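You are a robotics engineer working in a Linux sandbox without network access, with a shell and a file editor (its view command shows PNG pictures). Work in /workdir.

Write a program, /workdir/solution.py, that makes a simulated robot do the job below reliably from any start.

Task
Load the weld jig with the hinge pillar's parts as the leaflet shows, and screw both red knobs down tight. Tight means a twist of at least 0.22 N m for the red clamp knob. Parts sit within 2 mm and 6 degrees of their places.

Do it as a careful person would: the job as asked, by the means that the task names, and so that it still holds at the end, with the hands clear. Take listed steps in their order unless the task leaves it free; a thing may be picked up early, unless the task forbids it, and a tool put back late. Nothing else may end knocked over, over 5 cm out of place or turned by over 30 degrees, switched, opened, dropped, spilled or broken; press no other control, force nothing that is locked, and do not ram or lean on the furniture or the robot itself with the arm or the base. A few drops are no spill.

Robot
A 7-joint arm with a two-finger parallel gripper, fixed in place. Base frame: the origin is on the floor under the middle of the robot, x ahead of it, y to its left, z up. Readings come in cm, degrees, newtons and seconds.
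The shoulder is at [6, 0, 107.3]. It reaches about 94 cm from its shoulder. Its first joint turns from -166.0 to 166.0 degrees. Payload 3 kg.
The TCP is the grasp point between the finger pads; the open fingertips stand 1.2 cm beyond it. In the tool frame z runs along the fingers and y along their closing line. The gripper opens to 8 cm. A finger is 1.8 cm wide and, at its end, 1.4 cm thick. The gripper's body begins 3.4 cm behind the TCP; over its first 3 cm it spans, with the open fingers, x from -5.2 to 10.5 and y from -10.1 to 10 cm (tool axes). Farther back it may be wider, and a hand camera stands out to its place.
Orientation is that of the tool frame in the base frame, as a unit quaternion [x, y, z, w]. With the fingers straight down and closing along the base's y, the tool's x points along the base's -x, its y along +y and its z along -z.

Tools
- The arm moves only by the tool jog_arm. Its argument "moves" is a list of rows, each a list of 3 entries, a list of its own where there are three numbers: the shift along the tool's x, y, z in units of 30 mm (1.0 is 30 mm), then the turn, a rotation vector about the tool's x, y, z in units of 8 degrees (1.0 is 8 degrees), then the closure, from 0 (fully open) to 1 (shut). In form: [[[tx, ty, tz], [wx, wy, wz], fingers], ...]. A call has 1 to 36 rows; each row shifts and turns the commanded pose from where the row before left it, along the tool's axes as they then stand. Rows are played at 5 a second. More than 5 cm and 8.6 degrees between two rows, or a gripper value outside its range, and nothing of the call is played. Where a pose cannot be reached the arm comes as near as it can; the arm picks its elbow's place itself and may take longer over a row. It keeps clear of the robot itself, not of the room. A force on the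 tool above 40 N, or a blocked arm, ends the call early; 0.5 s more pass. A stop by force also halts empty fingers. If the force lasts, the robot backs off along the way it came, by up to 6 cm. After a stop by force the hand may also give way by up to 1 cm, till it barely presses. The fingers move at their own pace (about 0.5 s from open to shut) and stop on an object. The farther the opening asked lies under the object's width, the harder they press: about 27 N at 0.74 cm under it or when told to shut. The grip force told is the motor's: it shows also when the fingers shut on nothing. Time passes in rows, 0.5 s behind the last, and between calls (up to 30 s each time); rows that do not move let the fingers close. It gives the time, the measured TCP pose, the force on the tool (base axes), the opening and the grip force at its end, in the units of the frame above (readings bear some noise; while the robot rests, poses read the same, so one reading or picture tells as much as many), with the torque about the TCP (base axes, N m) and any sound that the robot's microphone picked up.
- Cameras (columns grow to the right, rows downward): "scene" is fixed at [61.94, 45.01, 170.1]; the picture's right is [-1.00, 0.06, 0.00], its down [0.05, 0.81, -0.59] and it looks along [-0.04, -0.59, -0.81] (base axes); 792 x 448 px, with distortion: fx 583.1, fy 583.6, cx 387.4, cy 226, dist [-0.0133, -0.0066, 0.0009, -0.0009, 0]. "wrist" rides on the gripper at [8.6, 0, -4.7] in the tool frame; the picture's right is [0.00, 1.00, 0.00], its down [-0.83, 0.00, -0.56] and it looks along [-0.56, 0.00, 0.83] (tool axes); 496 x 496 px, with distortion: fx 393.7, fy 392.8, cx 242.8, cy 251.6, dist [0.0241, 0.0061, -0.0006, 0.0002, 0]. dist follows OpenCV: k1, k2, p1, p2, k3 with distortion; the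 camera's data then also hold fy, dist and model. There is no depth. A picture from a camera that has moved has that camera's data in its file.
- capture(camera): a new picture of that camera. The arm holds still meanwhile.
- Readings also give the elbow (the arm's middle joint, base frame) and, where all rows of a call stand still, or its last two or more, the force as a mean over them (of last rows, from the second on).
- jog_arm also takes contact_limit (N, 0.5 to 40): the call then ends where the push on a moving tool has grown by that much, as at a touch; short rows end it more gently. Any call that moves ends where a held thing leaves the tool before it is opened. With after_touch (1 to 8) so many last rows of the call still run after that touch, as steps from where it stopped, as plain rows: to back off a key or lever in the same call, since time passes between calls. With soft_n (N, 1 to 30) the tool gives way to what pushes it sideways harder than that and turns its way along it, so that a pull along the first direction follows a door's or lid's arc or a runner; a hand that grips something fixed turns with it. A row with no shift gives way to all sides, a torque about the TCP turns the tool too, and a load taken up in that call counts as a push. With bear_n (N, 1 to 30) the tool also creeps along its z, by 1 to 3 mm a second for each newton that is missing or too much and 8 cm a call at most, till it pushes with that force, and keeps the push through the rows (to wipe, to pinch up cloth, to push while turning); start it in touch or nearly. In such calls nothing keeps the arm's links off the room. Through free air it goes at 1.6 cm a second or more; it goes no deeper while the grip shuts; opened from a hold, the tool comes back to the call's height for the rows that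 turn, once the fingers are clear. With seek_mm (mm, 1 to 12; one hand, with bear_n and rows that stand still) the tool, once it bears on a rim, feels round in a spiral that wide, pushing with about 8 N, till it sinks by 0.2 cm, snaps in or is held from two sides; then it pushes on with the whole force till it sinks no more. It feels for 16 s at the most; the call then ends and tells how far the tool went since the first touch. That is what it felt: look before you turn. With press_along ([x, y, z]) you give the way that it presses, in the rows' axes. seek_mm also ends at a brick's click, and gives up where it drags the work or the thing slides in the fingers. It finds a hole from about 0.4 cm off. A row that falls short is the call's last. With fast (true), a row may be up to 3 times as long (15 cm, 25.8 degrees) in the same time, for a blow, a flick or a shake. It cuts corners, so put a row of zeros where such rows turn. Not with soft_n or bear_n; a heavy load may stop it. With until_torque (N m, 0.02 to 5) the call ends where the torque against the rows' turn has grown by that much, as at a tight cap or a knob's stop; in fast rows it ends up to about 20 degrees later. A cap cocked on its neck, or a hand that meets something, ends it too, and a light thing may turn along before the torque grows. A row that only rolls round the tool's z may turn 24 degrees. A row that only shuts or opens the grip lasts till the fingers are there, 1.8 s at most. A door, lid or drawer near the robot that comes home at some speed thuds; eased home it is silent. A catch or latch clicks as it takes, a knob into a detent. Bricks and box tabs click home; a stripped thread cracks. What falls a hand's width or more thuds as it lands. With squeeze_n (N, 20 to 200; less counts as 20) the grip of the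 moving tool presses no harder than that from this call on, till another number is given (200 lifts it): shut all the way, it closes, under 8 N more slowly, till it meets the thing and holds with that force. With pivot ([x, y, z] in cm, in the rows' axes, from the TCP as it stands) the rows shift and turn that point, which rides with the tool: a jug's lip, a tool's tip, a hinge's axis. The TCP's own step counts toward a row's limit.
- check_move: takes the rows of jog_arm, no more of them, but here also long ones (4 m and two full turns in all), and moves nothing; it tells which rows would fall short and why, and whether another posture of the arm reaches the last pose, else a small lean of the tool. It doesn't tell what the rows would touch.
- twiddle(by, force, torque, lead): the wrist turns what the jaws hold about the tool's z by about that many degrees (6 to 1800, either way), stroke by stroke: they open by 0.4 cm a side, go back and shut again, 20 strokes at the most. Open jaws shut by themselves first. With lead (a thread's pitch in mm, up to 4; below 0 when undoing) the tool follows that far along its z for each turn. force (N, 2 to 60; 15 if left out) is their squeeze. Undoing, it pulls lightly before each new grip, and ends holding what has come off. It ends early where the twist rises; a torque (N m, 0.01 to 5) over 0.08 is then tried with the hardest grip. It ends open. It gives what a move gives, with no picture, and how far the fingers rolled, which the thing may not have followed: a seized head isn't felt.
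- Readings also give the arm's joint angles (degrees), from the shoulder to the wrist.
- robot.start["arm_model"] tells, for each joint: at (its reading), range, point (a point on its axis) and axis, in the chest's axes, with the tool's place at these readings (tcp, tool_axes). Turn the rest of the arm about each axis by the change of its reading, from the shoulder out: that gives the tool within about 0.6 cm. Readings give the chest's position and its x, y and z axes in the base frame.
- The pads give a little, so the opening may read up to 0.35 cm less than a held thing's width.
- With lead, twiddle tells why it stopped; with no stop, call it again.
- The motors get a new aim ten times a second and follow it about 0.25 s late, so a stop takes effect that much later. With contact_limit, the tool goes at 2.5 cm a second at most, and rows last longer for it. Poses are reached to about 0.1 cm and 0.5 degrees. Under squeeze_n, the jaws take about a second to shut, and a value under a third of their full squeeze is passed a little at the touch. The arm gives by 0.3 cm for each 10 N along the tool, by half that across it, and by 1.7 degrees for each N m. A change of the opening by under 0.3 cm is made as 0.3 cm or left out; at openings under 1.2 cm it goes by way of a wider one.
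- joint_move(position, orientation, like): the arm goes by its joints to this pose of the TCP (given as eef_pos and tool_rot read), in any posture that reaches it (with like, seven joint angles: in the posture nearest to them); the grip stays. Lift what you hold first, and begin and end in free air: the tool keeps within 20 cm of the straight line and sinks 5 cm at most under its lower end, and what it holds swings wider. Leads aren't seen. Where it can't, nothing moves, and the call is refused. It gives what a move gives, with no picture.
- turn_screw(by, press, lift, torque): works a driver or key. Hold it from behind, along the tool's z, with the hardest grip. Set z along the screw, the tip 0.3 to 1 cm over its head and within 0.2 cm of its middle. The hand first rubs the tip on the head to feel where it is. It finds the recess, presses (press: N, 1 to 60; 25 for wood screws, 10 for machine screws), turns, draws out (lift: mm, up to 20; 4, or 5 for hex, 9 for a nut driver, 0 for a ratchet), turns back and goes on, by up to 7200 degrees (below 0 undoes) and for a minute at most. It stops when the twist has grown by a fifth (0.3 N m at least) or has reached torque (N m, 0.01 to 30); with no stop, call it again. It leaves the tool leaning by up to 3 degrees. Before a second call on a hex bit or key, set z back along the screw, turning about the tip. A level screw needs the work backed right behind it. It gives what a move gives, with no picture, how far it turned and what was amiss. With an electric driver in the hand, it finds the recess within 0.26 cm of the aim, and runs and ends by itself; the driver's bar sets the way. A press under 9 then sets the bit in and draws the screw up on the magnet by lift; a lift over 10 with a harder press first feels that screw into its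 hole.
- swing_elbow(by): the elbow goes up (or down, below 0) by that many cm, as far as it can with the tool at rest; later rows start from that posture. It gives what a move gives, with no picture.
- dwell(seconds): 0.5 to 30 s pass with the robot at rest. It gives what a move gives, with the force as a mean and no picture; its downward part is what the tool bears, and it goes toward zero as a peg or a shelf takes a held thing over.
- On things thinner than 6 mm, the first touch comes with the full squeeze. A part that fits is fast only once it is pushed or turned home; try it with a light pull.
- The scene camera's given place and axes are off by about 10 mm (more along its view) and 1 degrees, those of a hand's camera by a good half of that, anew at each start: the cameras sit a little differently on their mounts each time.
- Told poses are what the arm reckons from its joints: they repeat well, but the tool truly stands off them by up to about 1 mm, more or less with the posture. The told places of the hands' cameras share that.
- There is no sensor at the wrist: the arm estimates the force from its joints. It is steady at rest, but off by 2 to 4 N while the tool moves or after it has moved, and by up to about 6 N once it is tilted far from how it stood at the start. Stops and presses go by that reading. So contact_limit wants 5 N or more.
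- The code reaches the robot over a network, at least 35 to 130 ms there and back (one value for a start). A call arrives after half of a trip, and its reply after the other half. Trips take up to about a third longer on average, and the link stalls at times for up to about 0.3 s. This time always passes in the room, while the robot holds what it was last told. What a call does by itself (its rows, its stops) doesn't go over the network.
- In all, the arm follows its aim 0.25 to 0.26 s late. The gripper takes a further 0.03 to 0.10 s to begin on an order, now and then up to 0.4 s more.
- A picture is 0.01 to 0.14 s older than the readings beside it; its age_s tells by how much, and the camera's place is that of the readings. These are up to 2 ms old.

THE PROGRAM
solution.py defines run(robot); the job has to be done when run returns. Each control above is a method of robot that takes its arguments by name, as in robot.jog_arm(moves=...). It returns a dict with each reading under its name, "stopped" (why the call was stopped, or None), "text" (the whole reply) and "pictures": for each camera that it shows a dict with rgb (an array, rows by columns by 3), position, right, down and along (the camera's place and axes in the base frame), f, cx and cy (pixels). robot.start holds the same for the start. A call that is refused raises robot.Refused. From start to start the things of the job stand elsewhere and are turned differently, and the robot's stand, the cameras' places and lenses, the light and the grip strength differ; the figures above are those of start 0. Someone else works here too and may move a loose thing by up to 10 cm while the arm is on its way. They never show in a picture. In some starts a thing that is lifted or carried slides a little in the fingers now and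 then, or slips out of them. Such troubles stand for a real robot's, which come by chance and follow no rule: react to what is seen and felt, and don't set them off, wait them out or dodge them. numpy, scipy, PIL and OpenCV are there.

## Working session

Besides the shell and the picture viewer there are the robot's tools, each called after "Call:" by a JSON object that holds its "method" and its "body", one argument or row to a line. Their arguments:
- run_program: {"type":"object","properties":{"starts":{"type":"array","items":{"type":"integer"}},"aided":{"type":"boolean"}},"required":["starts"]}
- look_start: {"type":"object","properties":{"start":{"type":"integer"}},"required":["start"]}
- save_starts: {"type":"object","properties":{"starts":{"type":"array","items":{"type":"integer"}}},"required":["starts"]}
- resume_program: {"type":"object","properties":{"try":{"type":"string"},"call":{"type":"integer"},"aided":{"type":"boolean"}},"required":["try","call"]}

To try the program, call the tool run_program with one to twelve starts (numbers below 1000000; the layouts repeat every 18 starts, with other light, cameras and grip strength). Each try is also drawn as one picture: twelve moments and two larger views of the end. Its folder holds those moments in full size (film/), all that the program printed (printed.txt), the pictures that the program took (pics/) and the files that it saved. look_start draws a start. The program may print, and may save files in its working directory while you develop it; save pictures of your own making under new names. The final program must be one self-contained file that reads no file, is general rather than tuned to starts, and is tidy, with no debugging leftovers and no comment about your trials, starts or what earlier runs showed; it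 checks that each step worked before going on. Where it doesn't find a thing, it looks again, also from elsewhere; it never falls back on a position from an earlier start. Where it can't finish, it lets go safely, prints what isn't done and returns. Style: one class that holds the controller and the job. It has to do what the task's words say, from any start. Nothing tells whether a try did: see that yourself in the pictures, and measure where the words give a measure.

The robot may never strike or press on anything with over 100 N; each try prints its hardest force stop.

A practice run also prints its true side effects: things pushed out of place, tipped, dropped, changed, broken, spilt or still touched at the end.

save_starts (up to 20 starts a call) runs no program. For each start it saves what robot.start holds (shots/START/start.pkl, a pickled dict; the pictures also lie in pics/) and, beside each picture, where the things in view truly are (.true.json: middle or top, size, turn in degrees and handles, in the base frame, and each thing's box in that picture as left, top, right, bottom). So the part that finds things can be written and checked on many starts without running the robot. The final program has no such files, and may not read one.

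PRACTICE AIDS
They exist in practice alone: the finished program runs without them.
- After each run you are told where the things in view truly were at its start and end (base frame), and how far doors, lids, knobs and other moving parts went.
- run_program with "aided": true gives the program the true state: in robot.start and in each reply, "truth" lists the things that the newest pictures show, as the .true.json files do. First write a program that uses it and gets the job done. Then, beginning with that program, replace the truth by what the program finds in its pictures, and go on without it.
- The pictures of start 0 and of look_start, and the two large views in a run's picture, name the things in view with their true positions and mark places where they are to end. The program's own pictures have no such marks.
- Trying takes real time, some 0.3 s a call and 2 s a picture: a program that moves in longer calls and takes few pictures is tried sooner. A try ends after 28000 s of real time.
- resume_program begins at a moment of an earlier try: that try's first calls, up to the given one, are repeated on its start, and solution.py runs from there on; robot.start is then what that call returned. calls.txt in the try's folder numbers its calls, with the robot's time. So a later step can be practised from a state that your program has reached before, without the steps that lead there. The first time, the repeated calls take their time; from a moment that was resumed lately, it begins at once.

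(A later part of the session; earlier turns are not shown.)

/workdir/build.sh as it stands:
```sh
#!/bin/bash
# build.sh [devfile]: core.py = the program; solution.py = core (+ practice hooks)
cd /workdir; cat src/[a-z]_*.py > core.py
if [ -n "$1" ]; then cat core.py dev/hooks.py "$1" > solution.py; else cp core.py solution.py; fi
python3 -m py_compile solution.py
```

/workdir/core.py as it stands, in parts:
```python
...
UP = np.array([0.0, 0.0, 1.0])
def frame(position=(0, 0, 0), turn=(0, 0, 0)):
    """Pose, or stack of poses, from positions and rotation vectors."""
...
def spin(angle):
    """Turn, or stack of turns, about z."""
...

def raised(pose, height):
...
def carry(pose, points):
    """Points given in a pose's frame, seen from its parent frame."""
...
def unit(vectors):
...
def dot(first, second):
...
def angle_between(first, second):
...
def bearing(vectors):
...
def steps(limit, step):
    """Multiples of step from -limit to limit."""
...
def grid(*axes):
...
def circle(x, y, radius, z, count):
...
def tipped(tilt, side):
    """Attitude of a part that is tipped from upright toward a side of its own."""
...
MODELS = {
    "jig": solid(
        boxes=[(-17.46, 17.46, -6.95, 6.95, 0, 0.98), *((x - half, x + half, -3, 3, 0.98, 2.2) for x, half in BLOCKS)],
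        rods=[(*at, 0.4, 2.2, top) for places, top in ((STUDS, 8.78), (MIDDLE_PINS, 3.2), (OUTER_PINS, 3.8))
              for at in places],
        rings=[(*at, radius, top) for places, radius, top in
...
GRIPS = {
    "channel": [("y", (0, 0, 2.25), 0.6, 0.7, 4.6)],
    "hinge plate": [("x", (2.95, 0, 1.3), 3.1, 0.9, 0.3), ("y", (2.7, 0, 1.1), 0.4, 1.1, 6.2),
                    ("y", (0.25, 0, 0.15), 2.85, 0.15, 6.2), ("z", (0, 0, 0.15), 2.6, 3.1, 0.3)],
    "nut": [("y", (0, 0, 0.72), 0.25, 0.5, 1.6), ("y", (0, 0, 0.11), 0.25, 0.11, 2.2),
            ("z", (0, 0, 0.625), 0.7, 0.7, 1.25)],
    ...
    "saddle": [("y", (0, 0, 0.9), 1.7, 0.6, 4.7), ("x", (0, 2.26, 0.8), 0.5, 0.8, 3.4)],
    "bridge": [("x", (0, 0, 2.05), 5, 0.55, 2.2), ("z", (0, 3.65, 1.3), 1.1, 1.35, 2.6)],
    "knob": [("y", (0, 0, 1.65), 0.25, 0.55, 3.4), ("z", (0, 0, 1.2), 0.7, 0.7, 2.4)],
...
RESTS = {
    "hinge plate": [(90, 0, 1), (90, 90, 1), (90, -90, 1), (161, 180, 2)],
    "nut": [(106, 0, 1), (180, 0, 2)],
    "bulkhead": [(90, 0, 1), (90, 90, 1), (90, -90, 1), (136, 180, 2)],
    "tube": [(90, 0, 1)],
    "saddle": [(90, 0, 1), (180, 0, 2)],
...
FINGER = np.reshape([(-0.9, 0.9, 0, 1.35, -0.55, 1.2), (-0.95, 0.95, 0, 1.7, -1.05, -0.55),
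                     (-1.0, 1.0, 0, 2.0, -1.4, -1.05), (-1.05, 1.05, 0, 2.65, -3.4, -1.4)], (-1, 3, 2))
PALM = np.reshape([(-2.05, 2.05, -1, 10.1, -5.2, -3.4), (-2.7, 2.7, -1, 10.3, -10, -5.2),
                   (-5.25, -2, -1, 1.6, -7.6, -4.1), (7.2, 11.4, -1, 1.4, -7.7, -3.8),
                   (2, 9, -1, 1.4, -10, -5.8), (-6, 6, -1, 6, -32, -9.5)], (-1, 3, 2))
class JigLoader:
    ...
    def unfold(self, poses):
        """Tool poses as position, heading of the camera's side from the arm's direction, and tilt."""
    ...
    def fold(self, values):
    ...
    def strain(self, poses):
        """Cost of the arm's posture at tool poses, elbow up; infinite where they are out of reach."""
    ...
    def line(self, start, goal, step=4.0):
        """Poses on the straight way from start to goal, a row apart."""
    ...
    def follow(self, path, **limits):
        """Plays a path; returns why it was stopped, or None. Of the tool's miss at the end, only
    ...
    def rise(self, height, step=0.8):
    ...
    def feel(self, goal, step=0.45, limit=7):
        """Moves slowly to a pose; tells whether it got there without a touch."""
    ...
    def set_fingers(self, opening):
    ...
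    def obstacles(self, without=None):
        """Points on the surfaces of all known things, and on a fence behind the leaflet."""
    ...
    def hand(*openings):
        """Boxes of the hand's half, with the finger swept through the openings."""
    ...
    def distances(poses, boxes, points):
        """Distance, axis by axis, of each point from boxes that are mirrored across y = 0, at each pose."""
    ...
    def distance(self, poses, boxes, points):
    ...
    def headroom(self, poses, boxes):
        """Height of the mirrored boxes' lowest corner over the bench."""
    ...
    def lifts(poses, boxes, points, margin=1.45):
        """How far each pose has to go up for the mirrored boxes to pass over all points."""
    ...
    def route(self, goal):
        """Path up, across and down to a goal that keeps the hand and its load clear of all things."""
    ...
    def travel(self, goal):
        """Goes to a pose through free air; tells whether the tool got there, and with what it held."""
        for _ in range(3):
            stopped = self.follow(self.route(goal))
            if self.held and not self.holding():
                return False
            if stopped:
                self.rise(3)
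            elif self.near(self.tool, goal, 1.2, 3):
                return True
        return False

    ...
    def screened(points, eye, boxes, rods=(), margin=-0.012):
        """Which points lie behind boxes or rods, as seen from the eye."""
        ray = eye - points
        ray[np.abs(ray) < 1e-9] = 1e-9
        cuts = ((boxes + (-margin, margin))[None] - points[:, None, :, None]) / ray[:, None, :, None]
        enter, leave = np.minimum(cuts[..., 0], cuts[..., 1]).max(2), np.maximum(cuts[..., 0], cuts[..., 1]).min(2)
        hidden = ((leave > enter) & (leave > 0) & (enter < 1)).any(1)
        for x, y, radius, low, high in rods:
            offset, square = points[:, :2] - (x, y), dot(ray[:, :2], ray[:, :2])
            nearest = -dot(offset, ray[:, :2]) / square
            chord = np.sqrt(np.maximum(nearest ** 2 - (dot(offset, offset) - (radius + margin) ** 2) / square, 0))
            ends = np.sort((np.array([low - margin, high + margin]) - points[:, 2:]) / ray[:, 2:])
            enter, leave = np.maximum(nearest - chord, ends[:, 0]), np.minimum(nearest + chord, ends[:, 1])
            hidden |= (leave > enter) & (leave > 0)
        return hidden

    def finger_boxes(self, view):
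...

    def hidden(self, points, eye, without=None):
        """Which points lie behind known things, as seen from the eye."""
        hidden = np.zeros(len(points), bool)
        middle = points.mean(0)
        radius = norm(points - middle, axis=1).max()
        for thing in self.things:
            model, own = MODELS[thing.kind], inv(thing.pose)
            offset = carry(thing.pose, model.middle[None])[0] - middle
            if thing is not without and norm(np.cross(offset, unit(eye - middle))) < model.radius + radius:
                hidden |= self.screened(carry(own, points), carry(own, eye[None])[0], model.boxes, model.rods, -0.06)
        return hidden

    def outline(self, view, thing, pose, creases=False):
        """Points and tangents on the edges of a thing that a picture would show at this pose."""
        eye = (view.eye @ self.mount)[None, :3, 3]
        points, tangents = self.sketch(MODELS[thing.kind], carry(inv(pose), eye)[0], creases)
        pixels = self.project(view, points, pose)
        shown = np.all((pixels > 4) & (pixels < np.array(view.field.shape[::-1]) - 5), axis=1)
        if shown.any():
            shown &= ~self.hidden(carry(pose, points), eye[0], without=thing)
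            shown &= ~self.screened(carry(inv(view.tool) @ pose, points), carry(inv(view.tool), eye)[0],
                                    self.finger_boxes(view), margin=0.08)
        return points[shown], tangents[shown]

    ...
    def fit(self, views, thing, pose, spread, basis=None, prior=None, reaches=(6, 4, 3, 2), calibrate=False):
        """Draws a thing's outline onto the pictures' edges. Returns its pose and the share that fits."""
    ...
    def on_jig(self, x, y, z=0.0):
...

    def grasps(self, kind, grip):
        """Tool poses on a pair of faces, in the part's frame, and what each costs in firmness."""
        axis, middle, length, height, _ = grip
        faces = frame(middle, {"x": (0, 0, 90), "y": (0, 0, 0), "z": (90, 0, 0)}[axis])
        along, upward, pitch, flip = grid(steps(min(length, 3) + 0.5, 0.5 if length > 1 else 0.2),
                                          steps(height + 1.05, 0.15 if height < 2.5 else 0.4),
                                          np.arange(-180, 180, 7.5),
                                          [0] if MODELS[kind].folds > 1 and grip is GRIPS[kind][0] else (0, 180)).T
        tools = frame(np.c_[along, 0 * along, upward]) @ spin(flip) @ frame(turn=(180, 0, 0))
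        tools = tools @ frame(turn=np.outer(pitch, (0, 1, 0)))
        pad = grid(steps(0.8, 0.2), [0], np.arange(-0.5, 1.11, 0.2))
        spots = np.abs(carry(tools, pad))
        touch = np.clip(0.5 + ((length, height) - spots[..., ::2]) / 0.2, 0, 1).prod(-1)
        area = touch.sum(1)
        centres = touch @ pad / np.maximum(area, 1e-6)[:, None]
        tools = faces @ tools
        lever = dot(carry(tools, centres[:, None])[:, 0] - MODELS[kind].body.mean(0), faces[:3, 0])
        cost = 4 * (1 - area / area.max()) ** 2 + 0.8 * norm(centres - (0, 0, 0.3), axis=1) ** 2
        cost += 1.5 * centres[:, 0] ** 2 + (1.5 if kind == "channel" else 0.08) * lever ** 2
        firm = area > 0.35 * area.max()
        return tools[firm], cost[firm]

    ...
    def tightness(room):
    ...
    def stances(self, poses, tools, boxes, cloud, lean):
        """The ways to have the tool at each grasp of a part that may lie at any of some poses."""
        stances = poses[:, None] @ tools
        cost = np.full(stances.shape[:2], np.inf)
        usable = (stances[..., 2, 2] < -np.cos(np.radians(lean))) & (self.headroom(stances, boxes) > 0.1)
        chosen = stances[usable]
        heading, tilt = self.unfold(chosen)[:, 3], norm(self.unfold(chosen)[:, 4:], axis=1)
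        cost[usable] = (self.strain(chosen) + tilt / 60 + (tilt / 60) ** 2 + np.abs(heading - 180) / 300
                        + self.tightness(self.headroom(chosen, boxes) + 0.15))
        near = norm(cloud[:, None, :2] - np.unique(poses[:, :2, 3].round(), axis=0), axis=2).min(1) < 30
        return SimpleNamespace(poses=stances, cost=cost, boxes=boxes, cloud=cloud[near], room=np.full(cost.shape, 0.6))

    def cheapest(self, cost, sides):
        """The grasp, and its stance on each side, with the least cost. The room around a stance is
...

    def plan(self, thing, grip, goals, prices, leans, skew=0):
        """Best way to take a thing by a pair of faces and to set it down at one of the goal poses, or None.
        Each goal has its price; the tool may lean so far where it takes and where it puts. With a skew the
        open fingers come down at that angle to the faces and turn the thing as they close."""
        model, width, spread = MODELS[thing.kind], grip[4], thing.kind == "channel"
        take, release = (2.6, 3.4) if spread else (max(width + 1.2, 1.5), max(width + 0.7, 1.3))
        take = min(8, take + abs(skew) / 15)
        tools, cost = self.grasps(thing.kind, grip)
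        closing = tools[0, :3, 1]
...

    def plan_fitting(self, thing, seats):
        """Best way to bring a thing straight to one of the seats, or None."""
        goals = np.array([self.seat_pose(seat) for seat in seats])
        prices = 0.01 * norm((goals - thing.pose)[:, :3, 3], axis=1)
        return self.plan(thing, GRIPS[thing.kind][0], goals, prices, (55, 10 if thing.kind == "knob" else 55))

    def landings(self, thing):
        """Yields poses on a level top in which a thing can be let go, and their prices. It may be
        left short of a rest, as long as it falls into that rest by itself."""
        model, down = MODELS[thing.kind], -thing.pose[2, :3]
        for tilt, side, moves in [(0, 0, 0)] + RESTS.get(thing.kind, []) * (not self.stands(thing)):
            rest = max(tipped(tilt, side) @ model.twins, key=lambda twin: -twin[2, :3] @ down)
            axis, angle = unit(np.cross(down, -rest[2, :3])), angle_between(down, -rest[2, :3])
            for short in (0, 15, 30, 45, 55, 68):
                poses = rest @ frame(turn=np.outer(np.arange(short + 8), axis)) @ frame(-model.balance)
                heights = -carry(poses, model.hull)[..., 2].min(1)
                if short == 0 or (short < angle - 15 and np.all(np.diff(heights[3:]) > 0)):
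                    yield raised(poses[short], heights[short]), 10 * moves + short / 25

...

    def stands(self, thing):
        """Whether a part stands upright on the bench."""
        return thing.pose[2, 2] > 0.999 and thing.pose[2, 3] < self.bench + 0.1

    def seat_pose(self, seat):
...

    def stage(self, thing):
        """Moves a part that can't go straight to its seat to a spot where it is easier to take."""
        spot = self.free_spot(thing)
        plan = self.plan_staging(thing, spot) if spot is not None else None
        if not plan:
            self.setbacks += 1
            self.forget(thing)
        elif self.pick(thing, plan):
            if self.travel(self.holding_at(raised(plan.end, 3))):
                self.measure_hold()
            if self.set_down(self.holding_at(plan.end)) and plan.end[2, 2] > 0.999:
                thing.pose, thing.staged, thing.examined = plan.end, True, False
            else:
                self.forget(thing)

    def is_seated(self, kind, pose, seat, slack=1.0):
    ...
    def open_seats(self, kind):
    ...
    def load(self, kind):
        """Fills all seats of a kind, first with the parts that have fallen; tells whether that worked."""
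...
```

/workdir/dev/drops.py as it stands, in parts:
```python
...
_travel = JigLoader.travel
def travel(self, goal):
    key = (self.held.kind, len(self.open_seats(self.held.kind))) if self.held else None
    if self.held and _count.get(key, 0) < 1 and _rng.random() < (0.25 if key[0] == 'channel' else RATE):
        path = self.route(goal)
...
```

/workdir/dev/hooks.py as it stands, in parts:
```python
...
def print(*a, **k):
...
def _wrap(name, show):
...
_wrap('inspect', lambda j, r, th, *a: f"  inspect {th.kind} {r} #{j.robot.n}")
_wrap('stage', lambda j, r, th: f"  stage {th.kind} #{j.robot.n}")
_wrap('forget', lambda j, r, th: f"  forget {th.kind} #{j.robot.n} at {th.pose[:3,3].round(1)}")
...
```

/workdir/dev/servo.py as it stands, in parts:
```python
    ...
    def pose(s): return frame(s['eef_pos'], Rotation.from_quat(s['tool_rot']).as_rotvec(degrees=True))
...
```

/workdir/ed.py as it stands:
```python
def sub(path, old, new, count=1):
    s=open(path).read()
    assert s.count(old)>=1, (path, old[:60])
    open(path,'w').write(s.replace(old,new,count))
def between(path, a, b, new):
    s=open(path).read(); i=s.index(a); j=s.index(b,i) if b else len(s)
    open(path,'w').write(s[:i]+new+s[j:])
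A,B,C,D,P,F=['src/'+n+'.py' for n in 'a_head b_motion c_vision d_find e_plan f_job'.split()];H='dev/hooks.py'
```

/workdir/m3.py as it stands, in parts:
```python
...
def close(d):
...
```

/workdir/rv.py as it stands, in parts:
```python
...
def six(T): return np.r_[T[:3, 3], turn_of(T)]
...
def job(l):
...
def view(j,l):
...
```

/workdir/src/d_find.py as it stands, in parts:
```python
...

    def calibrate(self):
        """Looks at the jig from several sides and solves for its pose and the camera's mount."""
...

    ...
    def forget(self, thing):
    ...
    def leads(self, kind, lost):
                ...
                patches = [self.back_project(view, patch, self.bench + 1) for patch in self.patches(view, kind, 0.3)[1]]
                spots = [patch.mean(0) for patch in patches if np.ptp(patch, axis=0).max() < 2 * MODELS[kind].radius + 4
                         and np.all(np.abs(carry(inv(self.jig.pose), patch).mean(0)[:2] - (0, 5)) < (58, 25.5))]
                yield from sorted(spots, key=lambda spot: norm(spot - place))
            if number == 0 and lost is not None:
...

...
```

```bash
cd /workdir && mkdir -p bg && cp core.py rv.py mont.py t_rec.py bg/ && cd bg && mkdir -p tmp && (nohup python3 t_rec.py neg 017_start1 017_start2 017_start4 017_start6 017_start11 > neg.txt 2>&1 &) ; cd /workdir; python3 - <<'E'
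from ed import *
between(P,"    def grasps(self","        tools = frame(np.c_[along",'''    def grasps(self, kind, grip):
        """Tool poses on a pair of faces, in the part's frame, and what each costs in firmness."""
        axis, middle, length, height, _ = grip
        folds = MODELS[kind].folds
        faces = frame(middle, {"x": (0, 0, 90), "y": (0, 0, 0), "z": (90, 0, 0)}[axis])
        along, upward, pitch, flip = grid(steps(min(length, 3) + 0.5, 0.5 if length > 1 else 0.2),
                                          steps(height + 1.05, 0.15 if height < 2.5 else 0.4),
                                          np.arange(0, 15 if folds > 2 and axis == "z" else 360, 7.5),
                                          [0] if folds > 1 and axis != "z" and not any(middle[:2]) else (0, 180)).T
''')
between(P,"    def plan(self","    def plan_fitting(self",'''    def plan(self, thing, grip, goals, prices, leans, skew=(0, 0, 0)):
        """Best way to take a thing by a pair of faces and to set it down at one of the goal poses, or None.
        Each goal has its price; the tool may lean so far where it takes and where it puts. With a skew the
        open fingers come down turned by that much to the faces, and turn the thing as they close."""
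        model, width, spread = MODELS[thing.kind], grip[4], thing.kind == "channel"
        take, release = (2.6, 3.4) if spread else (max(width + 1.2, 1.5), max(width + 0.7, 1.3))
        take = min(8, take + norm(skew) / 15)
        tools, cost = self.grasps(thing.kind, grip)
        closing = tools[0, :3, 1]
        starts = thing.pose @ model.twins
        if thing.kind == "tube" and thing.pose[2, 2] < 0.5:
            starts = np.concatenate([starts, starts @ frame(2 * model.middle, (180, 0, 0))])
        starts = starts[np.abs(starts[:, 2, :3] @ closing) < 0.8]
        ends = (goals[:, None] @ model.twins).reshape(-1, 4, 4)
        kept = np.unique(ends.round(3) + 0, axis=0, return_index=True)[1]
        kept = kept[np.abs(ends[kept, 2, :3] @ closing) < (0.03 if model.folds > 2 and grip[0] != "z" else 0.36)]
        if not len(starts) or not len(kept):
            return None
        ends, goal = ends[kept], kept // model.folds
        askew = tools.copy()
        askew[:, :3, :3] = (frame(turn=skew) @ tools)[:, :3, :3]
        cloud = self.obstacles(without=thing)
        taking = self.stances(starts, askew, self.hand(width, take), cloud, leans[0])
        able = np.isfinite(taking.cost).any(0)
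        if not able.any():
            return None
        tools, askew, cost = tools[able], askew[able], cost[able]
        taking.poses, taking.cost, taking.room = taking.poses[:, able], taking.cost[:, able], taking.room[:, able]
        putting = self.stances(raised(ends, 0.1), tools, self.hand(width, release), cloud, leans[1])
        putting.cost += prices[goal, None]
        across = np.abs(dot(model.surface - grip[1], closing))
        beside = across < width / 2 + 1.2 if spread else across > width / 2 + 0.05
        checks = [(tools, self.hand(take, take if spread else width)[:len(FINGER)], model.surface[beside]),
                  (tools, PALM, model.surface)] + [(askew, self.hand(take), model.surface)] * any(skew)
        sides = [SimpleNamespace(poses=poses[None], cost=np.zeros((1, len(tools))), boxes=boxes, cloud=points,
                                 room=np.full((1, len(tools)), 0.6)) for poses, boxes, points in checks]
        found = self.cheapest(cost + 0.7 * self.setbacks * self.dice.random(len(cost)), [taking, putting, *sides])
        if not found:
            return None
        total, best, (start, end, *_) = found
        return SimpleNamespace(cost=total + norm(skew) / 15, start=starts[start], end=ends[end], goal=goal[end],
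                               tool=askew[best], part=inv(tools[best]), width=width, take=take, release=release)

''')
between(P,"    def landings(self","    def stands(self",'''    def landings(self, thing, closing):
        """Yields poses over a level top in which a thing can be let go, and their prices. It may be left
        turned about the fingers' closing line, short of a rest, as long as it falls into that rest by itself."""
        model = MODELS[thing.kind]
        for tilt, side, moves in [(0, 0, 0)] + RESTS.get(thing.kind, []) * (not self.stands(thing)):
            rest = min(tipped(tilt, side) @ model.twins, key=lambda twin: round(abs(twin[2, :3] @ closing), 3))
            for short in (0, 15, -15, 30, -30, 45, -45, 58, -58, 68, -68):
                angles = np.copysign(np.arange(abs(short) + 8), short)
                poses = rest @ frame(turn=np.outer(angles, closing)) @ frame(-model.balance)
                heights = -carry(poses, model.hull)[..., 2].min(1)
                if short == 0 or np.all(np.diff(heights[3:]) > 0):
                    for fall in (0, 1.2):
                        yield raised(poses[abs(short)], heights[abs(short)] + fall), 10 * moves + abs(short) / 25 + fall

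    def plan_staging(self, thing, spot):
        """Best way to move a thing to a spot on the bench, as near to upright as can be, or None.
        If the fingers find no room square to its faces, they are tried askew."""
        upward, plans = thing.pose[2, :3], []
        for angle in (0, 15, 30):
            for number, grip in enumerate(GRIPS[thing.kind]):
                closing = np.eye(3)["xyz".index(grip[0])]
                poses, prices = map(np.array, zip(*self.landings(thing, closing)))
                goals = (frame(spot) @ spin(np.arange(0, 360, 45))[:, None] @ poses).reshape(-1, 4, 4)
                axes = [upward, -upward, np.cross(closing, upward), np.cross(upward, closing)]
                for axis in axes[:1 if angle == 0 else 2 if self.stands(thing) else 4]:
                    plans.append(self.plan(thing, grip, goals, np.tile(prices, 8) + (number > 0), (80, 95),
                                           angle * unit(axis)))
                best = min(filter(None, plans), key=lambda plan: plan.cost, default=None)
                if best and best.cost < 3:
                    break
            if best or thing.kind == "channel":
                break
        return best

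''')
sub(A,'''("z", (0, 3.65, 1.3), 1.1, 1.35, 2.6)],''','''("z", (0, 3.65, 1.3), 1.1, 1.35, 2.6),
               ("y", (0, 3.65, 0.75), 1.1, 0.75, 2.7)],''')
E
./build.sh dev/drops.py; cat > t_stage.py <<'E'
from rv import *
import time,tracemalloc,resource
def show(j,p,th): return 'NONE' if not p else f"cost {p.cost:.1f} w {p.width} take {p.take:.1f} tcp {inv(p.part)[:3,3].round(1)} pick {j.unfold(p.start@p.tool)[3:].round()} put {j.unfold(p.end@inv(p.part))[3:].round()} end tilt {angle_between(UP,p.end[:3,2]):.0f} side {bearing(-p.end[2,:3]):.0f} fall {carry(p.end,MODELS[th.kind].hull)[:,2].min()-j.bench:.1f} rss {resource.getrusage(0).ru_maxrss/1e3:.0f}"
if __name__=='__main__':
  if ':' in ''.join(sys.argv[1:]):
    for a in sys.argv[1:]:
        run,n=a.split(':');l=[l for l in load(run) if l['n']==int(n)][0];j=job(l);r=l['rec'];m=MODELS[r['kind']];pose=r['pose']
        th=SimpleNamespace(kind=r['kind'],pose=pose@spin(bearing(-pose[2,:3])*(m.folds>2)),seat=None);j.things.append(th);t=time.time()
        spots=carry(j.jig.pose,grid(steps(44,2),steps(12,2)+2,[0]));spots=spots[np.abs(norm((spots-j.shoulder)[:,:2],axis=1)-56)<14]
        spot=spots[norm(spots[:,None,:2]-j.obstacles()[::5,:2],axis=2).min(1).argmax()]
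        print(a,th.kind,round(angle_between(UP,pose[:3,2])),show(j,j.plan_staging(th,spot),th),f'{time.time()-t:.1f}s',flush=True)
    sys.exit()
  L=load('015_start7');l=[l for l in L if l['tag'][0]=='pick'][0]
  for t in l['things']: t['seat']=None
  j=job(l);rng=np.random.default_rng(1)
  j.things=[t for t in j.things if t.kind in('jig','leaflet')]
  for kind,rests in RESTS.items():
    if sys.argv[1:] and kind not in sys.argv[1:]: continue
    m=MODELS[kind]
    for tilt,side,n in rests:
        for rep in range(2):
            p=spin(rng.uniform(0,360))@tipped(tilt,side);p=frame(j.on_jig(rng.uniform(-25,25),-12,-carry(p,m.hull)[:,2].min()))@p
            th=SimpleNamespace(kind=kind,pose=p,seat=None);j.things.append(th);t=time.time()
            print(kind,tilt,side,show(j,j.plan_staging(th,j.on_jig(-30,0)),th),f'{time.time()-t:.1f}s',flush=True);j.things.pop()
E
ulimit -v 3000000; timeout 550 python3 t_stage.py 017_start12:138 017_start2:321 017_start2:601 017_start11:544 017_start6:663;  timeout 400 python3 t_stage.py
```

```text
017_start12:138 nut 106 NONE 21.1s
017_start2:321 bulkhead 63 cost 14.4 w 0.2 take 2.5 tcp [-1.4  2.   0.1] pick [166. -19.   2.] put [176. -15.  -0.] end tilt 90 side -0 fall -0.0 rss 489 17.5s
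017_start2:601 bridge 179 cost 22.2 w 2.7 take 3.9 tcp [0.  3.6 0. ] pick [177.  -6.   4.] put [163.  -0.   7.] end tilt 180 side -180 fall 0.0 rss 489 1.2s
017_start11:544 saddle 179 NONE 6.3s
017_start6:663 bridge 47 cost 1.5 w 2.2 take 3.4 tcp [-0.  -0.5  2.3] pick [162.   2.  25.] put [255.  16. -16.] end tilt 0 side -180 fall 0.0 rss 563 2.8s
hinge plate 90 0 cost 4.9 w 6.2 take 7.4 tcp [0.3 0.  0.4] pick [334.   4. -60.] put [188.   0.   0.] end tilt 30 side -0 fall -0.0 rss 375 3.9s
hinge plate 90 0 cost 4.1 w 6.2 take 7.4 tcp [ 0.8 -0.   0.3] pick [201. -30.  23.] put [188.   7.  -0.] end tilt 45 side -0 fall -0.0 rss 537 3.8s
hinge plate 90 90 cost 3.6 w 0.3 take 1.5 tcp [ 3.  -0.5  1.6] pick [229.  -7.  -3.] put [234.  17.  17.] end tilt 58 side 90 fall -0.0 rss 537 3.4s
hinge plate 90 90 cost 3.4 w 0.3 take 1.5 tcp [ 2.9 -1.   1.9] pick [233.  33.  18.] put [187. -22.   0.] end tilt 30 side 90 fall -0.0 rss 537 3.7s
hinge plate 90 -90 cost 3.6 w 0.3 take 1.5 tcp [2.9 0.  1.9] pick [293.   9. -29.] put [187.  30.  -0.] end tilt 30 side -90 fall -0.0 rss 668 3.8s
hinge plate 90 -90 cost 3.8 w 0.3 take 1.5 tcp [3.  1.  1.9] pick [219.  22.   0.] put [190. -22.   0.] end tilt 45 side -90 fall -0.0 rss 668 3.0s
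hinge plate 161 180 cost 16.3 w 6.2 take 7.4 tcp [ 2.2 -0.  -0.7] pick [256.  23.  13.] put [100.  -0.  52.] end tilt 120 side -0 fall -0.0 rss 668 2.0s
hinge plate 161 180 cost 16.2 w 6.2 take 7.4 tcp [-0.2  0.  -0.9] pick [227.  25.   9.] put [99. -0. 52.] end tilt 120 side -0 fall -0.0 rss 668 2.1s
nut 106 0 cost 11.5 w 2.2 take 3.4 tcp [ 0.6 -0.   0.1] pick [163.  -6.   6.] put [188.  -8.  -0.] end tilt 106 side -180 fall -0.0 rss 668 0.5s
nut 106 0 cost 6.1 w 2.2 take 3.4 tcp [ 0.6 -0.   0.3] pick [180. -37.  11.] put [234.  16.  16.] end tilt 45 side -180 fall 1.2 rss 668 0.4s
nut 180 0 cost 13.6 w 2.2 take 3.4 tcp [ 0.4  0.  -0.5] pick [168. -33.  19.] put [234.  15.  15.] end tilt 121 side -180 fall -0.0 rss 668 0.6s
nut 180 0 cost 13.6 w 2.2 take 3.4 tcp [ 0.4  0.  -0.5] pick [176. -16.  34.] put [234.  15.  15.] end tilt 121 side -180 fall -0.0 rss 668 0.6s
bulkhead 90 0 cost 5.2 w 6.8 take 8.0 tcp [-0.8  0.   0.3] pick [122.   9.  36.] put [280.   0.  22.] end tilt 30 side -0 fall -0.0 rss 668 1.6s
bulkhead 90 0 cost 4.6 w 6.8 take 8.0 tcp [-0.3 -0.   0.6] pick [302.  13. -51.] put [188.   7.  -0.] end tilt 30 side -0 fall -0.0 rss 668 1.5s
bulkhead 90 90 cost 3.0 w 0.2 take 1.5 tcp [1.4 0.  2. ] pick [209. -38.  24.] put [233.  21.  21.] end tilt 15 side 90 fall -0.0 rss 668 3.2s
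bulkhead 90 90 cost 3.3 w 0.2 take 1.5 tcp [1.4 0.  2. ] pick [283.   5. -45.] put [233.  21.  21.] end tilt 15 side 90 fall -0.0 rss 668 3.5s
bulkhead 90 -90 cost 3.3 w 0.2 take 1.5 tcp [1.4 0.5 1.8] pick [185.   5.  -5.] put [189. -24.   0.] end tilt 58 side -90 fall -0.0 rss 668 2.8s
bulkhead 90 -90 cost 3.6 w 0.2 take 1.5 tcp [1.4 0.5 1.8] pick [191.   5.  -6.] put [189. -24.   0.] end tilt 58 side -90 fall -0.0 rss 668 2.8s
bulkhead 136 180 cost 7.1 w 6.8 take 8.0 tcp [1.9 0.  0.4] pick [318.  -4.  16.] put [99.  0. 62.] end tilt 58 side -180 fall -0.0 rss 668 1.3s
bulkhead 136 180 cost 6.4 w 6.8 take 8.0 tcp [ 1.9 -0.   0.8] pick [261. -12. -45.] put [188.  32.  -0.] end tilt 58 side -180 fall -0.0 rss 668 1.5s
tube 90 0 cost 4.3 w 1.8 take 3.0 tcp [-0.6 -0.   3.3] pick [196.   6.  -5.] put [98.  0. 67.] end tilt 15 side 0 fall -0.0 rss 668 0.6s
tube 90 0 cost 5.4 w 1.8 take 3.0 tcp [-0.6 -0.   3.8] pick [137.   0.   0.] put [278.  -0. -75.] end tilt 15 side -0 fall -0.0 rss 668 0.6s
saddle 90 0 cost 4.5 w 4.7 take 5.9 tcp [-0.5  0.   1.6] pick [245.  19.  12.] put [188. -22.   0.] end tilt 45 side 0 fall -0.0 rss 668 0.9s
saddle 90 0 cost 5.0 w 4.7 take 5.9 tcp [ 0.5 -0.   1.8] pick [319.   3. -45.] put [233.  11.  11.] end tilt 30 side -180 fall -0.0 rss 668 1.1s
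saddle 180 0 cost 9.6 w 3.4 take 4.6 tcp [ 0.   2.5 -0.1] pick [288.  13.  18.] put [277.  -0. -89.] end tilt 68 side -90 fall -0.0 rss 668 0.9s
saddle 180 0 cost 9.7 w 3.4 take 4.6 tcp [ 0.   2.5 -0.1] pick [298.   9.  21.] put [277.  -0. -89.] end tilt 68 side -90 fall -0.0 rss 668 0.9s
bridge 90 90 cost 3.0 w 2.2 take 3.4 tcp [0.  1.  2.3] pick [208. -42.  16.] put [234.  21.  21.] end tilt 15 side -90 fall -0.0 rss 680 5.9s
bridge 90 90 cost 2.9 w 2.2 take 3.4 tcp [0.  0.  2.3] pick [168. -42.  16.] put [233.  21.  21.] end tilt 15 side -90 fall -0.0 rss 680 2.1s
bridge 90 0 cost 7.5 w 2.7 take 3.9 tcp [-1.   3.6  0.3] pick [272.  18.  14.] put [100.   0.  52.] end tilt 15 side 0 fall 1.2 rss 680 1.8s
bridge 90 0 cost 7.5 w 2.7 take 3.9 tcp [1.  3.6 0.2] pick [253.  16.  16.] put [278.  -0. -52.] end tilt 15 side -180 fall 1.2 rss 680 1.7s
bridge 180 0 cost 14.7 w 2.2 take 3.4 tcp [-0.  -0.   1.2] pick [284.  -1.   7.] put [278.   0. -82.] end tilt 90 side 90 fall -0.0 rss 680 1.3s
bridge 180 0 cost 14.7 w 2.2 take 3.4 tcp [-0. -0.  1.] pick [277.  14.  18.] put [99.  0. 67.] end tilt 90 side 90 fall -0.0 rss 680 0.9s
knob 90 0 cost 3.5 w 3.4 take 4.6 tcp [-0.2  0.   1.8] pick [230.  19.  12.] put [98.  0. 52.] end tilt 15 side 0 fall -0.0 rss 680 0.5s
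knob 90 0 cost 10.5 w 3.4 take 4.6 tcp [0.4 0.  1.6] pick [206.  -7.   2.] put [188.  -7.  -0.] end tilt 90 side -180 fall -0.0 rss 680 0.5s
knob 180 0 cost 13.8 w 3.4 take 4.6 tcp [-0.2  0.   0.8] pick [261.  21.   8.] put [99. -0. 52.] end tilt 105 side -0 fall -0.0 rss 680 0.2s
knob 180 0 cost 13.8 w 3.4 take 4.6 tcp [-0.2  0.   0.8] pick [264.  13.  18.] put [99. -0. 52.] end tilt 105 side -0 fall -0.0 rss 680 0.3s
```

```bash
cd /workdir && python3 - <<'E'
from ed import *
sub(P,"        stances = poses[:, None] @ tools\n","        stances = poses[:, None].astype(np.float32) @ tools.astype(np.float32)\n")
sub(P,"""                axes = [upward, -upward,""","""                outward = np.maximum(goals[:, :3, 2] @ unit((spot - self.shoulder) * (1, 1, 0)) + 0.5, 0)
                prices = np.tile(prices, 8) + 2 * outward * (np.tile(prices, 8) >= 10) + (number > 0)
                axes = [upward, -upward,""")
sub(P,"""                    plans.append(self.plan(thing, grip, goals, np.tile(prices, 8) + (number > 0), (80, 95),
                                           angle * unit(axis)))
""","""                    plans.append(self.plan(thing, grip, goals, prices, (80, 95), angle * unit(axis)))
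""")
sub(P,"""        If the fingers find no room square to its faces, they are tried askew.\"\"\"""","""        A tipped part is best left with its top toward the robot. If the fingers find no room square
        to its faces, they are tried askew.\"\"\"""")
sub(P,"    def stands(self",'''    def plan_nudge(self, thing):
        """A pose at which the shut fingers touch the top of a thing, and a shift that
        draws it from there to where it has more room; or None."""
        model, hand = MODELS[thing.kind], self.hand(0)
        own, balance = carry(thing.pose, model.surface), carry(thing.pose, model.balance[None])[0]
        cloud = self.obstacles(without=thing)
        cloud = cloud[(cloud[:, 2] > own[:, 2].min() + 0.35) & (norm(cloud - balance, axis=1) < 30)]
        x, y, heading = grid(steps(1.2, 0.4), steps(1.2, 0.4), np.arange(90, 361, 22.5)).T
        tools = self.fold(np.c_[balance + np.c_[x, y, 0 * x], heading, 0 * x, 0 * x])
        tools = raised(tools, np.maximum(self.lifts(tools, hand[:1], own, -0.1), -9) + 0.1)
        cost = self.strain(tools) + np.hypot(x, y) + self.tightness(self.headroom(tools, hand))
        shifts = np.vstack([circle(0, 0, length, 0, 16) for length in (1.5, 3, 4.5)])
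        room = [np.min(norm((cloud - balance - shift)[:, :2], axis=1) - cloud[:, 2] + balance[2], initial=8)
                for shift in shifts]
        merit = room + 0.2 * norm(shifts, axis=1) + 0.5 * self.setbacks * self.dice.random(len(shifts))
        close = cloud[norm(cloud - balance, axis=1) < model.radius + 6]
        for shift in shifts[np.argsort(-merit)]:
            way = frame(np.outer(np.linspace(0, 1, 5), shift))
            struck = (self.distances(way @ thing.pose, model.bounds[None], close) < -0.25).sum(1)
            if struck.max() <= struck[0] + 2 and self.over_bench(balance + shift, 4):
                for i in np.argsort(cost)[:np.isfinite(cost).sum():2]:
                    if all(self.distance(step @ tools[i], hand, cloud) > 0.15 for step in way):
                        return tools[i], shift
        return None

    def stands(self''')
sub(D,"""                spots = [patch.mean(0) for patch in patches if np.ptp(patch, axis=0).max() < 2 * MODELS[kind].radius + 4
                         and np.all(np.abs(carry(inv(self.jig.pose), patch).mean(0)[:2] - (0, 5)) < (58, 25.5))]
""","""                spots = [patch.mean(0) for patch in patches
                         if np.ptp(patch, axis=0).max() < 2 * MODELS[kind].radius + 4 and self.over_bench(patch.mean(0))]
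""")
sub(D,"    def calibrate(self",'''    def over_bench(self, point, margin=0.0):
        x, y, _ = carry(inv(self.jig.pose), point[None])[0]
        return abs(x) < 58 - margin and -20.5 + margin < y < 30.5 - margin

    def calibrate(self''')
sub(F,"    def stage(self",'''    def nudge(self, thing):
        """Draws a part that the fingers can't get round into the open, with their tips on its top."""
        plan = self.plan_nudge(thing)
        if plan:
            tool, shift = plan
            self.set_fingers(0)
            if self.travel(raised(tool, 3)):
                if not self.feel(raised(tool, -0.3), 0.25):
                    self.feel(frame(shift) @ self.line(self.aim, raised(self.aim, -0.1))[-1], 0.3, 15)
                self.rise(4)

    def stage(self''')
sub(F,"""        if not plan:
            self.setbacks += 1
            self.forget(thing)
        elif self.pick""","""        if not plan:
            self.nudge(thing)
            self.setbacks += 1
            self.forget(thing)
        elif self.pick""")
sub(F,"self.feel(frame(shift) @ self.line(self.aim, raised(self.aim, -0.1))[-1], 0.3, 15)","self.rise(-0.12)\n                    self.feel(frame(shift) @ self.aim, 0.3, 15)")
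sub(B,"    def travel(self, goal):",'''    def lift_elbow(self):
        """Swings the elbow back up if it has wandered to one side."""
        wrist = carry(self.tool, -20.7 * UP[None])[0] - self.shoulder
        if abs(unit(np.cross(UP, wrist)) @ (self.state["elbow"] - self.shoulder)) > 9:
            self.state = self.robot.swing_elbow(by=25)
            self.aim = self.tool

    def travel(self, goal):''')
sub(B,"""        for _ in range(3):
            stopped = self.follow(self.route(goal))
""","""        for _ in range(3):
            if not self.held:
                self.lift_elbow()
            stopped = self.follow(self.route(goal))
""")
sub(H,"_wrap('stage',","_wrap('plan_nudge', lambda j, r, th: f\"  nudge {th.kind} {'NONE' if not r else (six(inv(j.jig.pose) @ r[0]).round(1), (j.jig.pose[:3,:3].T @ r[1]).round(1))}\")\n_wrap('stage',")
E
./build.sh dev/drops.py; cat > t1.py <<'E'
from rv import *
import time
for a in sys.argv[1:]:
    run,n=a.split(':');l=[l for l in load(run) if l['n']==int(n)][0];j=job(l);r=l['rec'];m=MODELS[r['kind']];pose=r['pose']
    th=SimpleNamespace(kind=r['kind'],pose=pose,seat=None);j.things.append(th)
    for j.setbacks in (0,1,2,3):
        t=time.time();p=j.plan_nudge(th);J=inv(j.jig.pose)
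        print(a,th.kind,j.middle(th.kind,J@pose).round(1),p and ((J@p[0])[:3,3].round(1),bearing((J@p[0])[:3,1]).round(),(J[:3,:3]@p[1]).round(1)),f'{time.time()-t:.1f}s')
E
python3 t1.py 017_start12:138 017_start2:321 017_start2:601 017_start11:544 017_start6:663; cat bg/neg.txt
```

```text
017_start12:138 nut [-11.7   2.8   3.6] (array([-12. ,   2.4,   6. ]), np.float64(-3.0), array([-4.2, -1.7,  0. ])) 0.0s
017_start12:138 nut [-11.7   2.8   3.6] (array([-12. ,   2.4,   6. ]), np.float64(-3.0), array([-4.2, -1.7,  0. ])) 0.0s
017_start12:138 nut [-11.7   2.8   3.6] (array([-12. ,   2.4,   6. ]), np.float64(-3.0), array([-4.2, -1.7,  0. ])) 0.0s
017_start12:138 nut [-11.7   2.8   3.6] (array([-12. ,   2.4,   6. ]), np.float64(-3.0), array([-4.2, -1.7,  0. ])) 0.0s
017_start2:321 bulkhead [ 3.7 -0.   4.1] None 0.0s
017_start2:321 bulkhead [ 3.7 -0.   4.1] None 0.0s
017_start2:321 bulkhead [ 3.7 -0.   4.1] None 0.0s
017_start2:321 bulkhead [ 3.7 -0.   4.1] None 0.0s
017_start2:601 bridge [4.3 9.6 1.2] (array([3.8, 9.6, 2.2]), np.float64(-12.0), array([-0. ,  4.5,  0. ])) 0.1s
017_start2:601 bridge [4.3 9.6 1.2] (array([3.8, 9.6, 2.2]), np.float64(-12.0), array([-1.7,  4.2,  0. ])) 0.1s
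017_start2:601 bridge [4.3 9.6 1.2] (array([3.8, 9.6, 2.2]), np.float64(-12.0), array([-0. ,  4.5,  0. ])) 0.0s
017_start2:601 bridge [4.3 9.6 1.2] (array([3.8, 9.6, 2.2]), np.float64(-12.0), array([-0. ,  4.5,  0. ])) 0.1s
017_start11:544 saddle [-6.1 -9.5  0.9] (array([-6.1, -9.5,  1.5]), np.float64(173.0), array([ 0. , -4.5,  0. ])) 0.0s
017_start11:544 saddle [-6.1 -9.5  0.9] (array([-6.1, -9.5,  1.5]), np.float64(173.0), array([ 0. , -4.5,  0. ])) 0.0s
017_start11:544 saddle [-6.1 -9.5  0.9] (array([-6.1, -9.5,  1.5]), np.float64(173.0), array([ 0. , -4.5,  0. ])) 0.0s
017_start11:544 saddle [-6.1 -9.5  0.9] (array([-6.1, -9.5,  1.5]), np.float64(173.0), array([ 1.7, -4.2,  0. ])) 0.0s
017_start6:663 bridge [3.4 5.9 4.6] (array([3.5, 6.1, 8.6]), np.float64(-99.0), array([-0. ,  4.5, -0. ])) 0.0s
017_start6:663 bridge [3.4 5.9 4.6] (array([3.5, 6.1, 8.6]), np.float64(-99.0), array([-0. ,  4.5, -0. ])) 0.0s
017_start6:663 bridge [3.4 5.9 4.6] (array([3.5, 6.1, 8.6]), np.float64(-99.0), array([-0. ,  4.5, -0. ])) 0.0s
017_start6:663 bridge [3.4 5.9 4.6] (array([3.5, 6.1, 8.6]), np.float64(-99.0), array([-1.7,  4.2,  0. ])) 0.0s
start1 665 tube ev -0.01 sh 0.07 J [-5.8 -0.   4.4] tilt 0 | neg 6s
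start1 674 tube ev -0.06 sh 0.20 J [-5.4  1.8  4.1] tilt 66 | neg 9s
start1 697 tube ev 0.03 sh 0.00 J [5.8 0.  4.5] tilt 0 | neg 5s
start1 712 tube ev 0.01 sh 0.02 J [5.8 0.  4.4] tilt 0 | neg 8s
start1 725 tube ev 0.03 sh 0.00 J [-5.8  0.   4.5] tilt 0 | neg 9s
start1 731 tube ev -0.11 sh 0.14 J [10.5 -0.1  5.4] tilt 88 | neg 9s
start1 815 closing plate ev -0.11 sh 0.19 J [-6.7 -1.1  7.9] tilt 32 | neg 45s
start1 828 closing plate ev 0.26 sh 0.69 J [2.9 0.1 8. ] tilt 13 | neg 43s
start1 895 closing plate ev 0.05 sh 0.39 J [ 0.  -0.   6.3] tilt 0 | neg 33s
start2 50 channel ev 0.27 sh 0.66 J [-13.1   3.9   7. ] tilt 23 | neg 34s
start2 68 channel ev -0.14 sh 0.14 J [ 0.  -0.1  3.7] tilt 2 | neg 11s
```

```bash
cd /workdir && python3 - <<'E'
from ed import *
sub(C,"""            hidden |= (leave > enter) & (leave > 0)
        return hidden
""","""            hidden |= (leave > enter) & (leave > 0) & (enter < 1)
        return hidden
""")
sub(C,'''"""Which points lie behind boxes or rods, as seen from the eye."""''','''"""Which points lie behind boxes or rods, as seen from one eye or from an eye for each."""''')
between(C,"    def hidden(self","    def outline(self",'''    def hidden(self, points, eyes, without=None):
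        """Which points lie behind known things, as seen from one eye or from an eye for each."""
        hidden, eyes = np.zeros(len(points), bool), np.atleast_2d(eyes)
        middle = points.mean(0)
        radius, way = norm(points - middle, axis=1).max(), unit(eyes.mean(0) - middle)
        for thing in self.things:
            model, own = MODELS[thing.kind], inv(thing.pose)
            aside = norm(np.cross(self.middle(thing.kind, thing.pose) - middle, way))
            if thing is not without and aside < model.radius + radius:
                hidden |= self.screened(carry(own, points), carry(own, eyes), model.boxes, model.rods, -0.06)
        return hidden

''')
between(P,"        close = cloud[norm(cloud - balance","    def stands(self",'''        inner = balance + 0.9 * (own - balance) + 0.15 * UP
        for shift in shifts[np.argsort(-merit)]:
            if self.hidden(inner, inner + shift, thing).mean() < 0.05 and self.over_bench(balance + shift, 4):
                way = frame(np.outer(np.linspace(0, 1, 5), shift))
                for i in np.argsort(cost)[:np.isfinite(cost).sum():2]:
                    if all(self.distance(step @ tools[i], hand, cloud) > 0.15 for step in way):
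                        return tools[i], shift
        return None

''')
E
./build.sh dev/drops.py; python3 t1.py 017_start12:138 017_start2:321 017_start2:601 017_start11:544 017_start6:663 | awk 'NR%2'
cat > t2.py <<'E'
from rv import *
# shares at open seats in examine pictures (undimmed)
out={}
for run in sys.argv[1:]:
    L={l['n']:l for l in load(run)}
    for n,l in L.items():
        if 'rec' not in l: continue
        r=l['rec'];j=job(l);k=r['kind'];th=SimpleNamespace(kind=k)
        S=[s for s in j.open_seats(k) if norm((j.seat_pose(s)[:3,3]-r['centre'])[:2])<8]
        if not S or len(out.get((run,k),[]))>3: continue
        V=[view(j,L[i]) for i in r['ns']]
        for s in S:
            p,sh=j.fit(V,th,j.seat_pose(s),(.1,.1,.1,1,1,1),reaches=(4,3,2))
            out.setdefault((run,k),[]).append(f"#{n} {sh:.2f}{'s' if j.is_seated(k,p,j.seat_pose(s)) else ''}")
    for key in out:
        if key[0]==run: print(key,out[key])
E
sed -i 's/if not S or len(out.get((run,k),\[\]))>3/if not S or len(out.get((run,k),[]))>8/' t2.py; python3 t2.py 017_start1 017_start2 017_start4 017_start6 017_start11 017_start12
```

```text
017_start12:138 nut [-11.7   2.8   3.6] (array([-12. ,   2.4,   6. ]), np.float64(-3.0), array([-0. , -4.5,  0. ])) 0.0s
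017_start12:138 nut [-11.7   2.8   3.6] (array([-12. ,   2.4,   6. ]), np.float64(-3.0), array([-0. , -4.5,  0. ])) 0.0s
017_start2:321 bulkhead [ 3.7 -0.   4.1] (array([ 3.4, -0. ,  5.7]), np.float64(126.0), array([-3., -0.,  0.])) 0.0s
017_start2:321 bulkhead [ 3.7 -0.   4.1] (array([ 3.4, -0. ,  5.7]), np.float64(126.0), array([-3., -0.,  0.])) 0.0s
017_start2:601 bridge [4.3 9.6 1.2] (array([3.8, 9.6, 2.2]), np.float64(-12.0), array([-0. ,  4.5,  0. ])) 0.1s
017_start2:601 bridge [4.3 9.6 1.2] (array([3.8, 9.6, 2.2]), np.float64(-12.0), array([-0. ,  4.5,  0. ])) 0.1s
017_start11:544 saddle [-6.1 -9.5  0.9] (array([-6.1, -9.5,  1.5]), np.float64(173.0), array([ 0. , -4.5,  0. ])) 0.0s
017_start11:544 saddle [-6.1 -9.5  0.9] (array([-6.1, -9.5,  1.5]), np.float64(173.0), array([ 0. , -4.5,  0. ])) 0.0s
017_start6:663 bridge [3.4 5.9 4.6] (array([3.5, 6.1, 8.6]), np.float64(-99.0), array([-0. ,  4.5, -0. ])) 0.0s
017_start6:663 bridge [3.4 5.9 4.6] (array([3.5, 6.1, 8.6]), np.float64(-99.0), array([-0. ,  4.5, -0. ])) 0.0s
('017_start1', 'nut') ['#264 0.15s']
('017_start1', 'bulkhead') ['#326 0.20s', '#326 0.27s', '#332 0.19s', '#332 0.26s', '#596 0.38s', '#596 0.18s']
('017_start1', 'tube') ['#674 0.08s', '#674 0.05s', '#712 0.06s', '#718 0.11s', '#725 0.08s', '#731 0.12s']
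('017_start1', 'closing plate') ['#792 0.38s', '#801 0.33s', '#834 0.39s', '#879 0.77s']
('017_start2', 'channel') ['#50 0.19s', '#82 0.20s']
('017_start2', 'bulkhead') ['#321 0.24s', '#330 0.19s', '#339 0.19s', '#348 0.18s', '#357 0.18s', '#366 0.19s', '#375 0.20s', '#384 0.19s']
('017_start2', 'tube') ['#393 0.09s', '#402 0.09s', '#402 0.05s', '#408 0.06s', '#415 0.07s', '#422 0.08s', '#428 0.06s']
('017_start2', 'knob') ['#682 0.10s', '#682 0.09s', '#689 0.11s', '#719 0.11s']
('017_start4', 'tube') ['#261 0.09s', '#304 0.08s', '#310 0.09s', '#317 0.12s', '#317 0.05s', '#323 0.06s', '#369 0.09s', '#375 0.07s', '#468 0.07s']
('017_start4', 'closing plate') ['#533 0.32s']
('017_start6', 'hinge plate') ['#68 0.21s']
('017_start6', 'nut') ['#176 0.11s', '#176 0.08s', '#182 0.09s', '#201 0.11s', '#207 0.10s', '#226 0.11s', '#232 0.09s', '#251 0.11s', '#257 0.09s']
('017_start6', 'bulkhead') ['#398 0.20s', '#398 0.20s', '#435 0.22s', '#476 0.23s', '#482 0.20s']
('017_start6', 'bridge') ['#663 0.18s', '#669 0.09s']
('017_start6', 'knob') ['#750 0.09s', '#759 0.09s', '#759 0.09s', '#790 0.10s', '#849 0.09s', '#856 0.10s']
('017_start11', 'hinge plate') ['#69 0.34s']
('017_start11', 'nut') ['#150 0.13s', '#150 0.12s', '#156 0.12s', '#156 0.09s', '#175 0.12s', '#175 0.11s', '#181 0.12s', '#181 0.09s', '#190 0.13s', '#190 0.09s']
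('017_start11', 'saddle') ['#531 0.10s']
('017_start11', 'bridge') ['#674 0.00s', '#716 0.13s', '#716 0.11s', '#783 0.11s', '#804 0.83s']
('017_start12', 'nut') ['#132 0.10s', '#132 0.14s', '#138 0.13s', '#138 0.10s']
```

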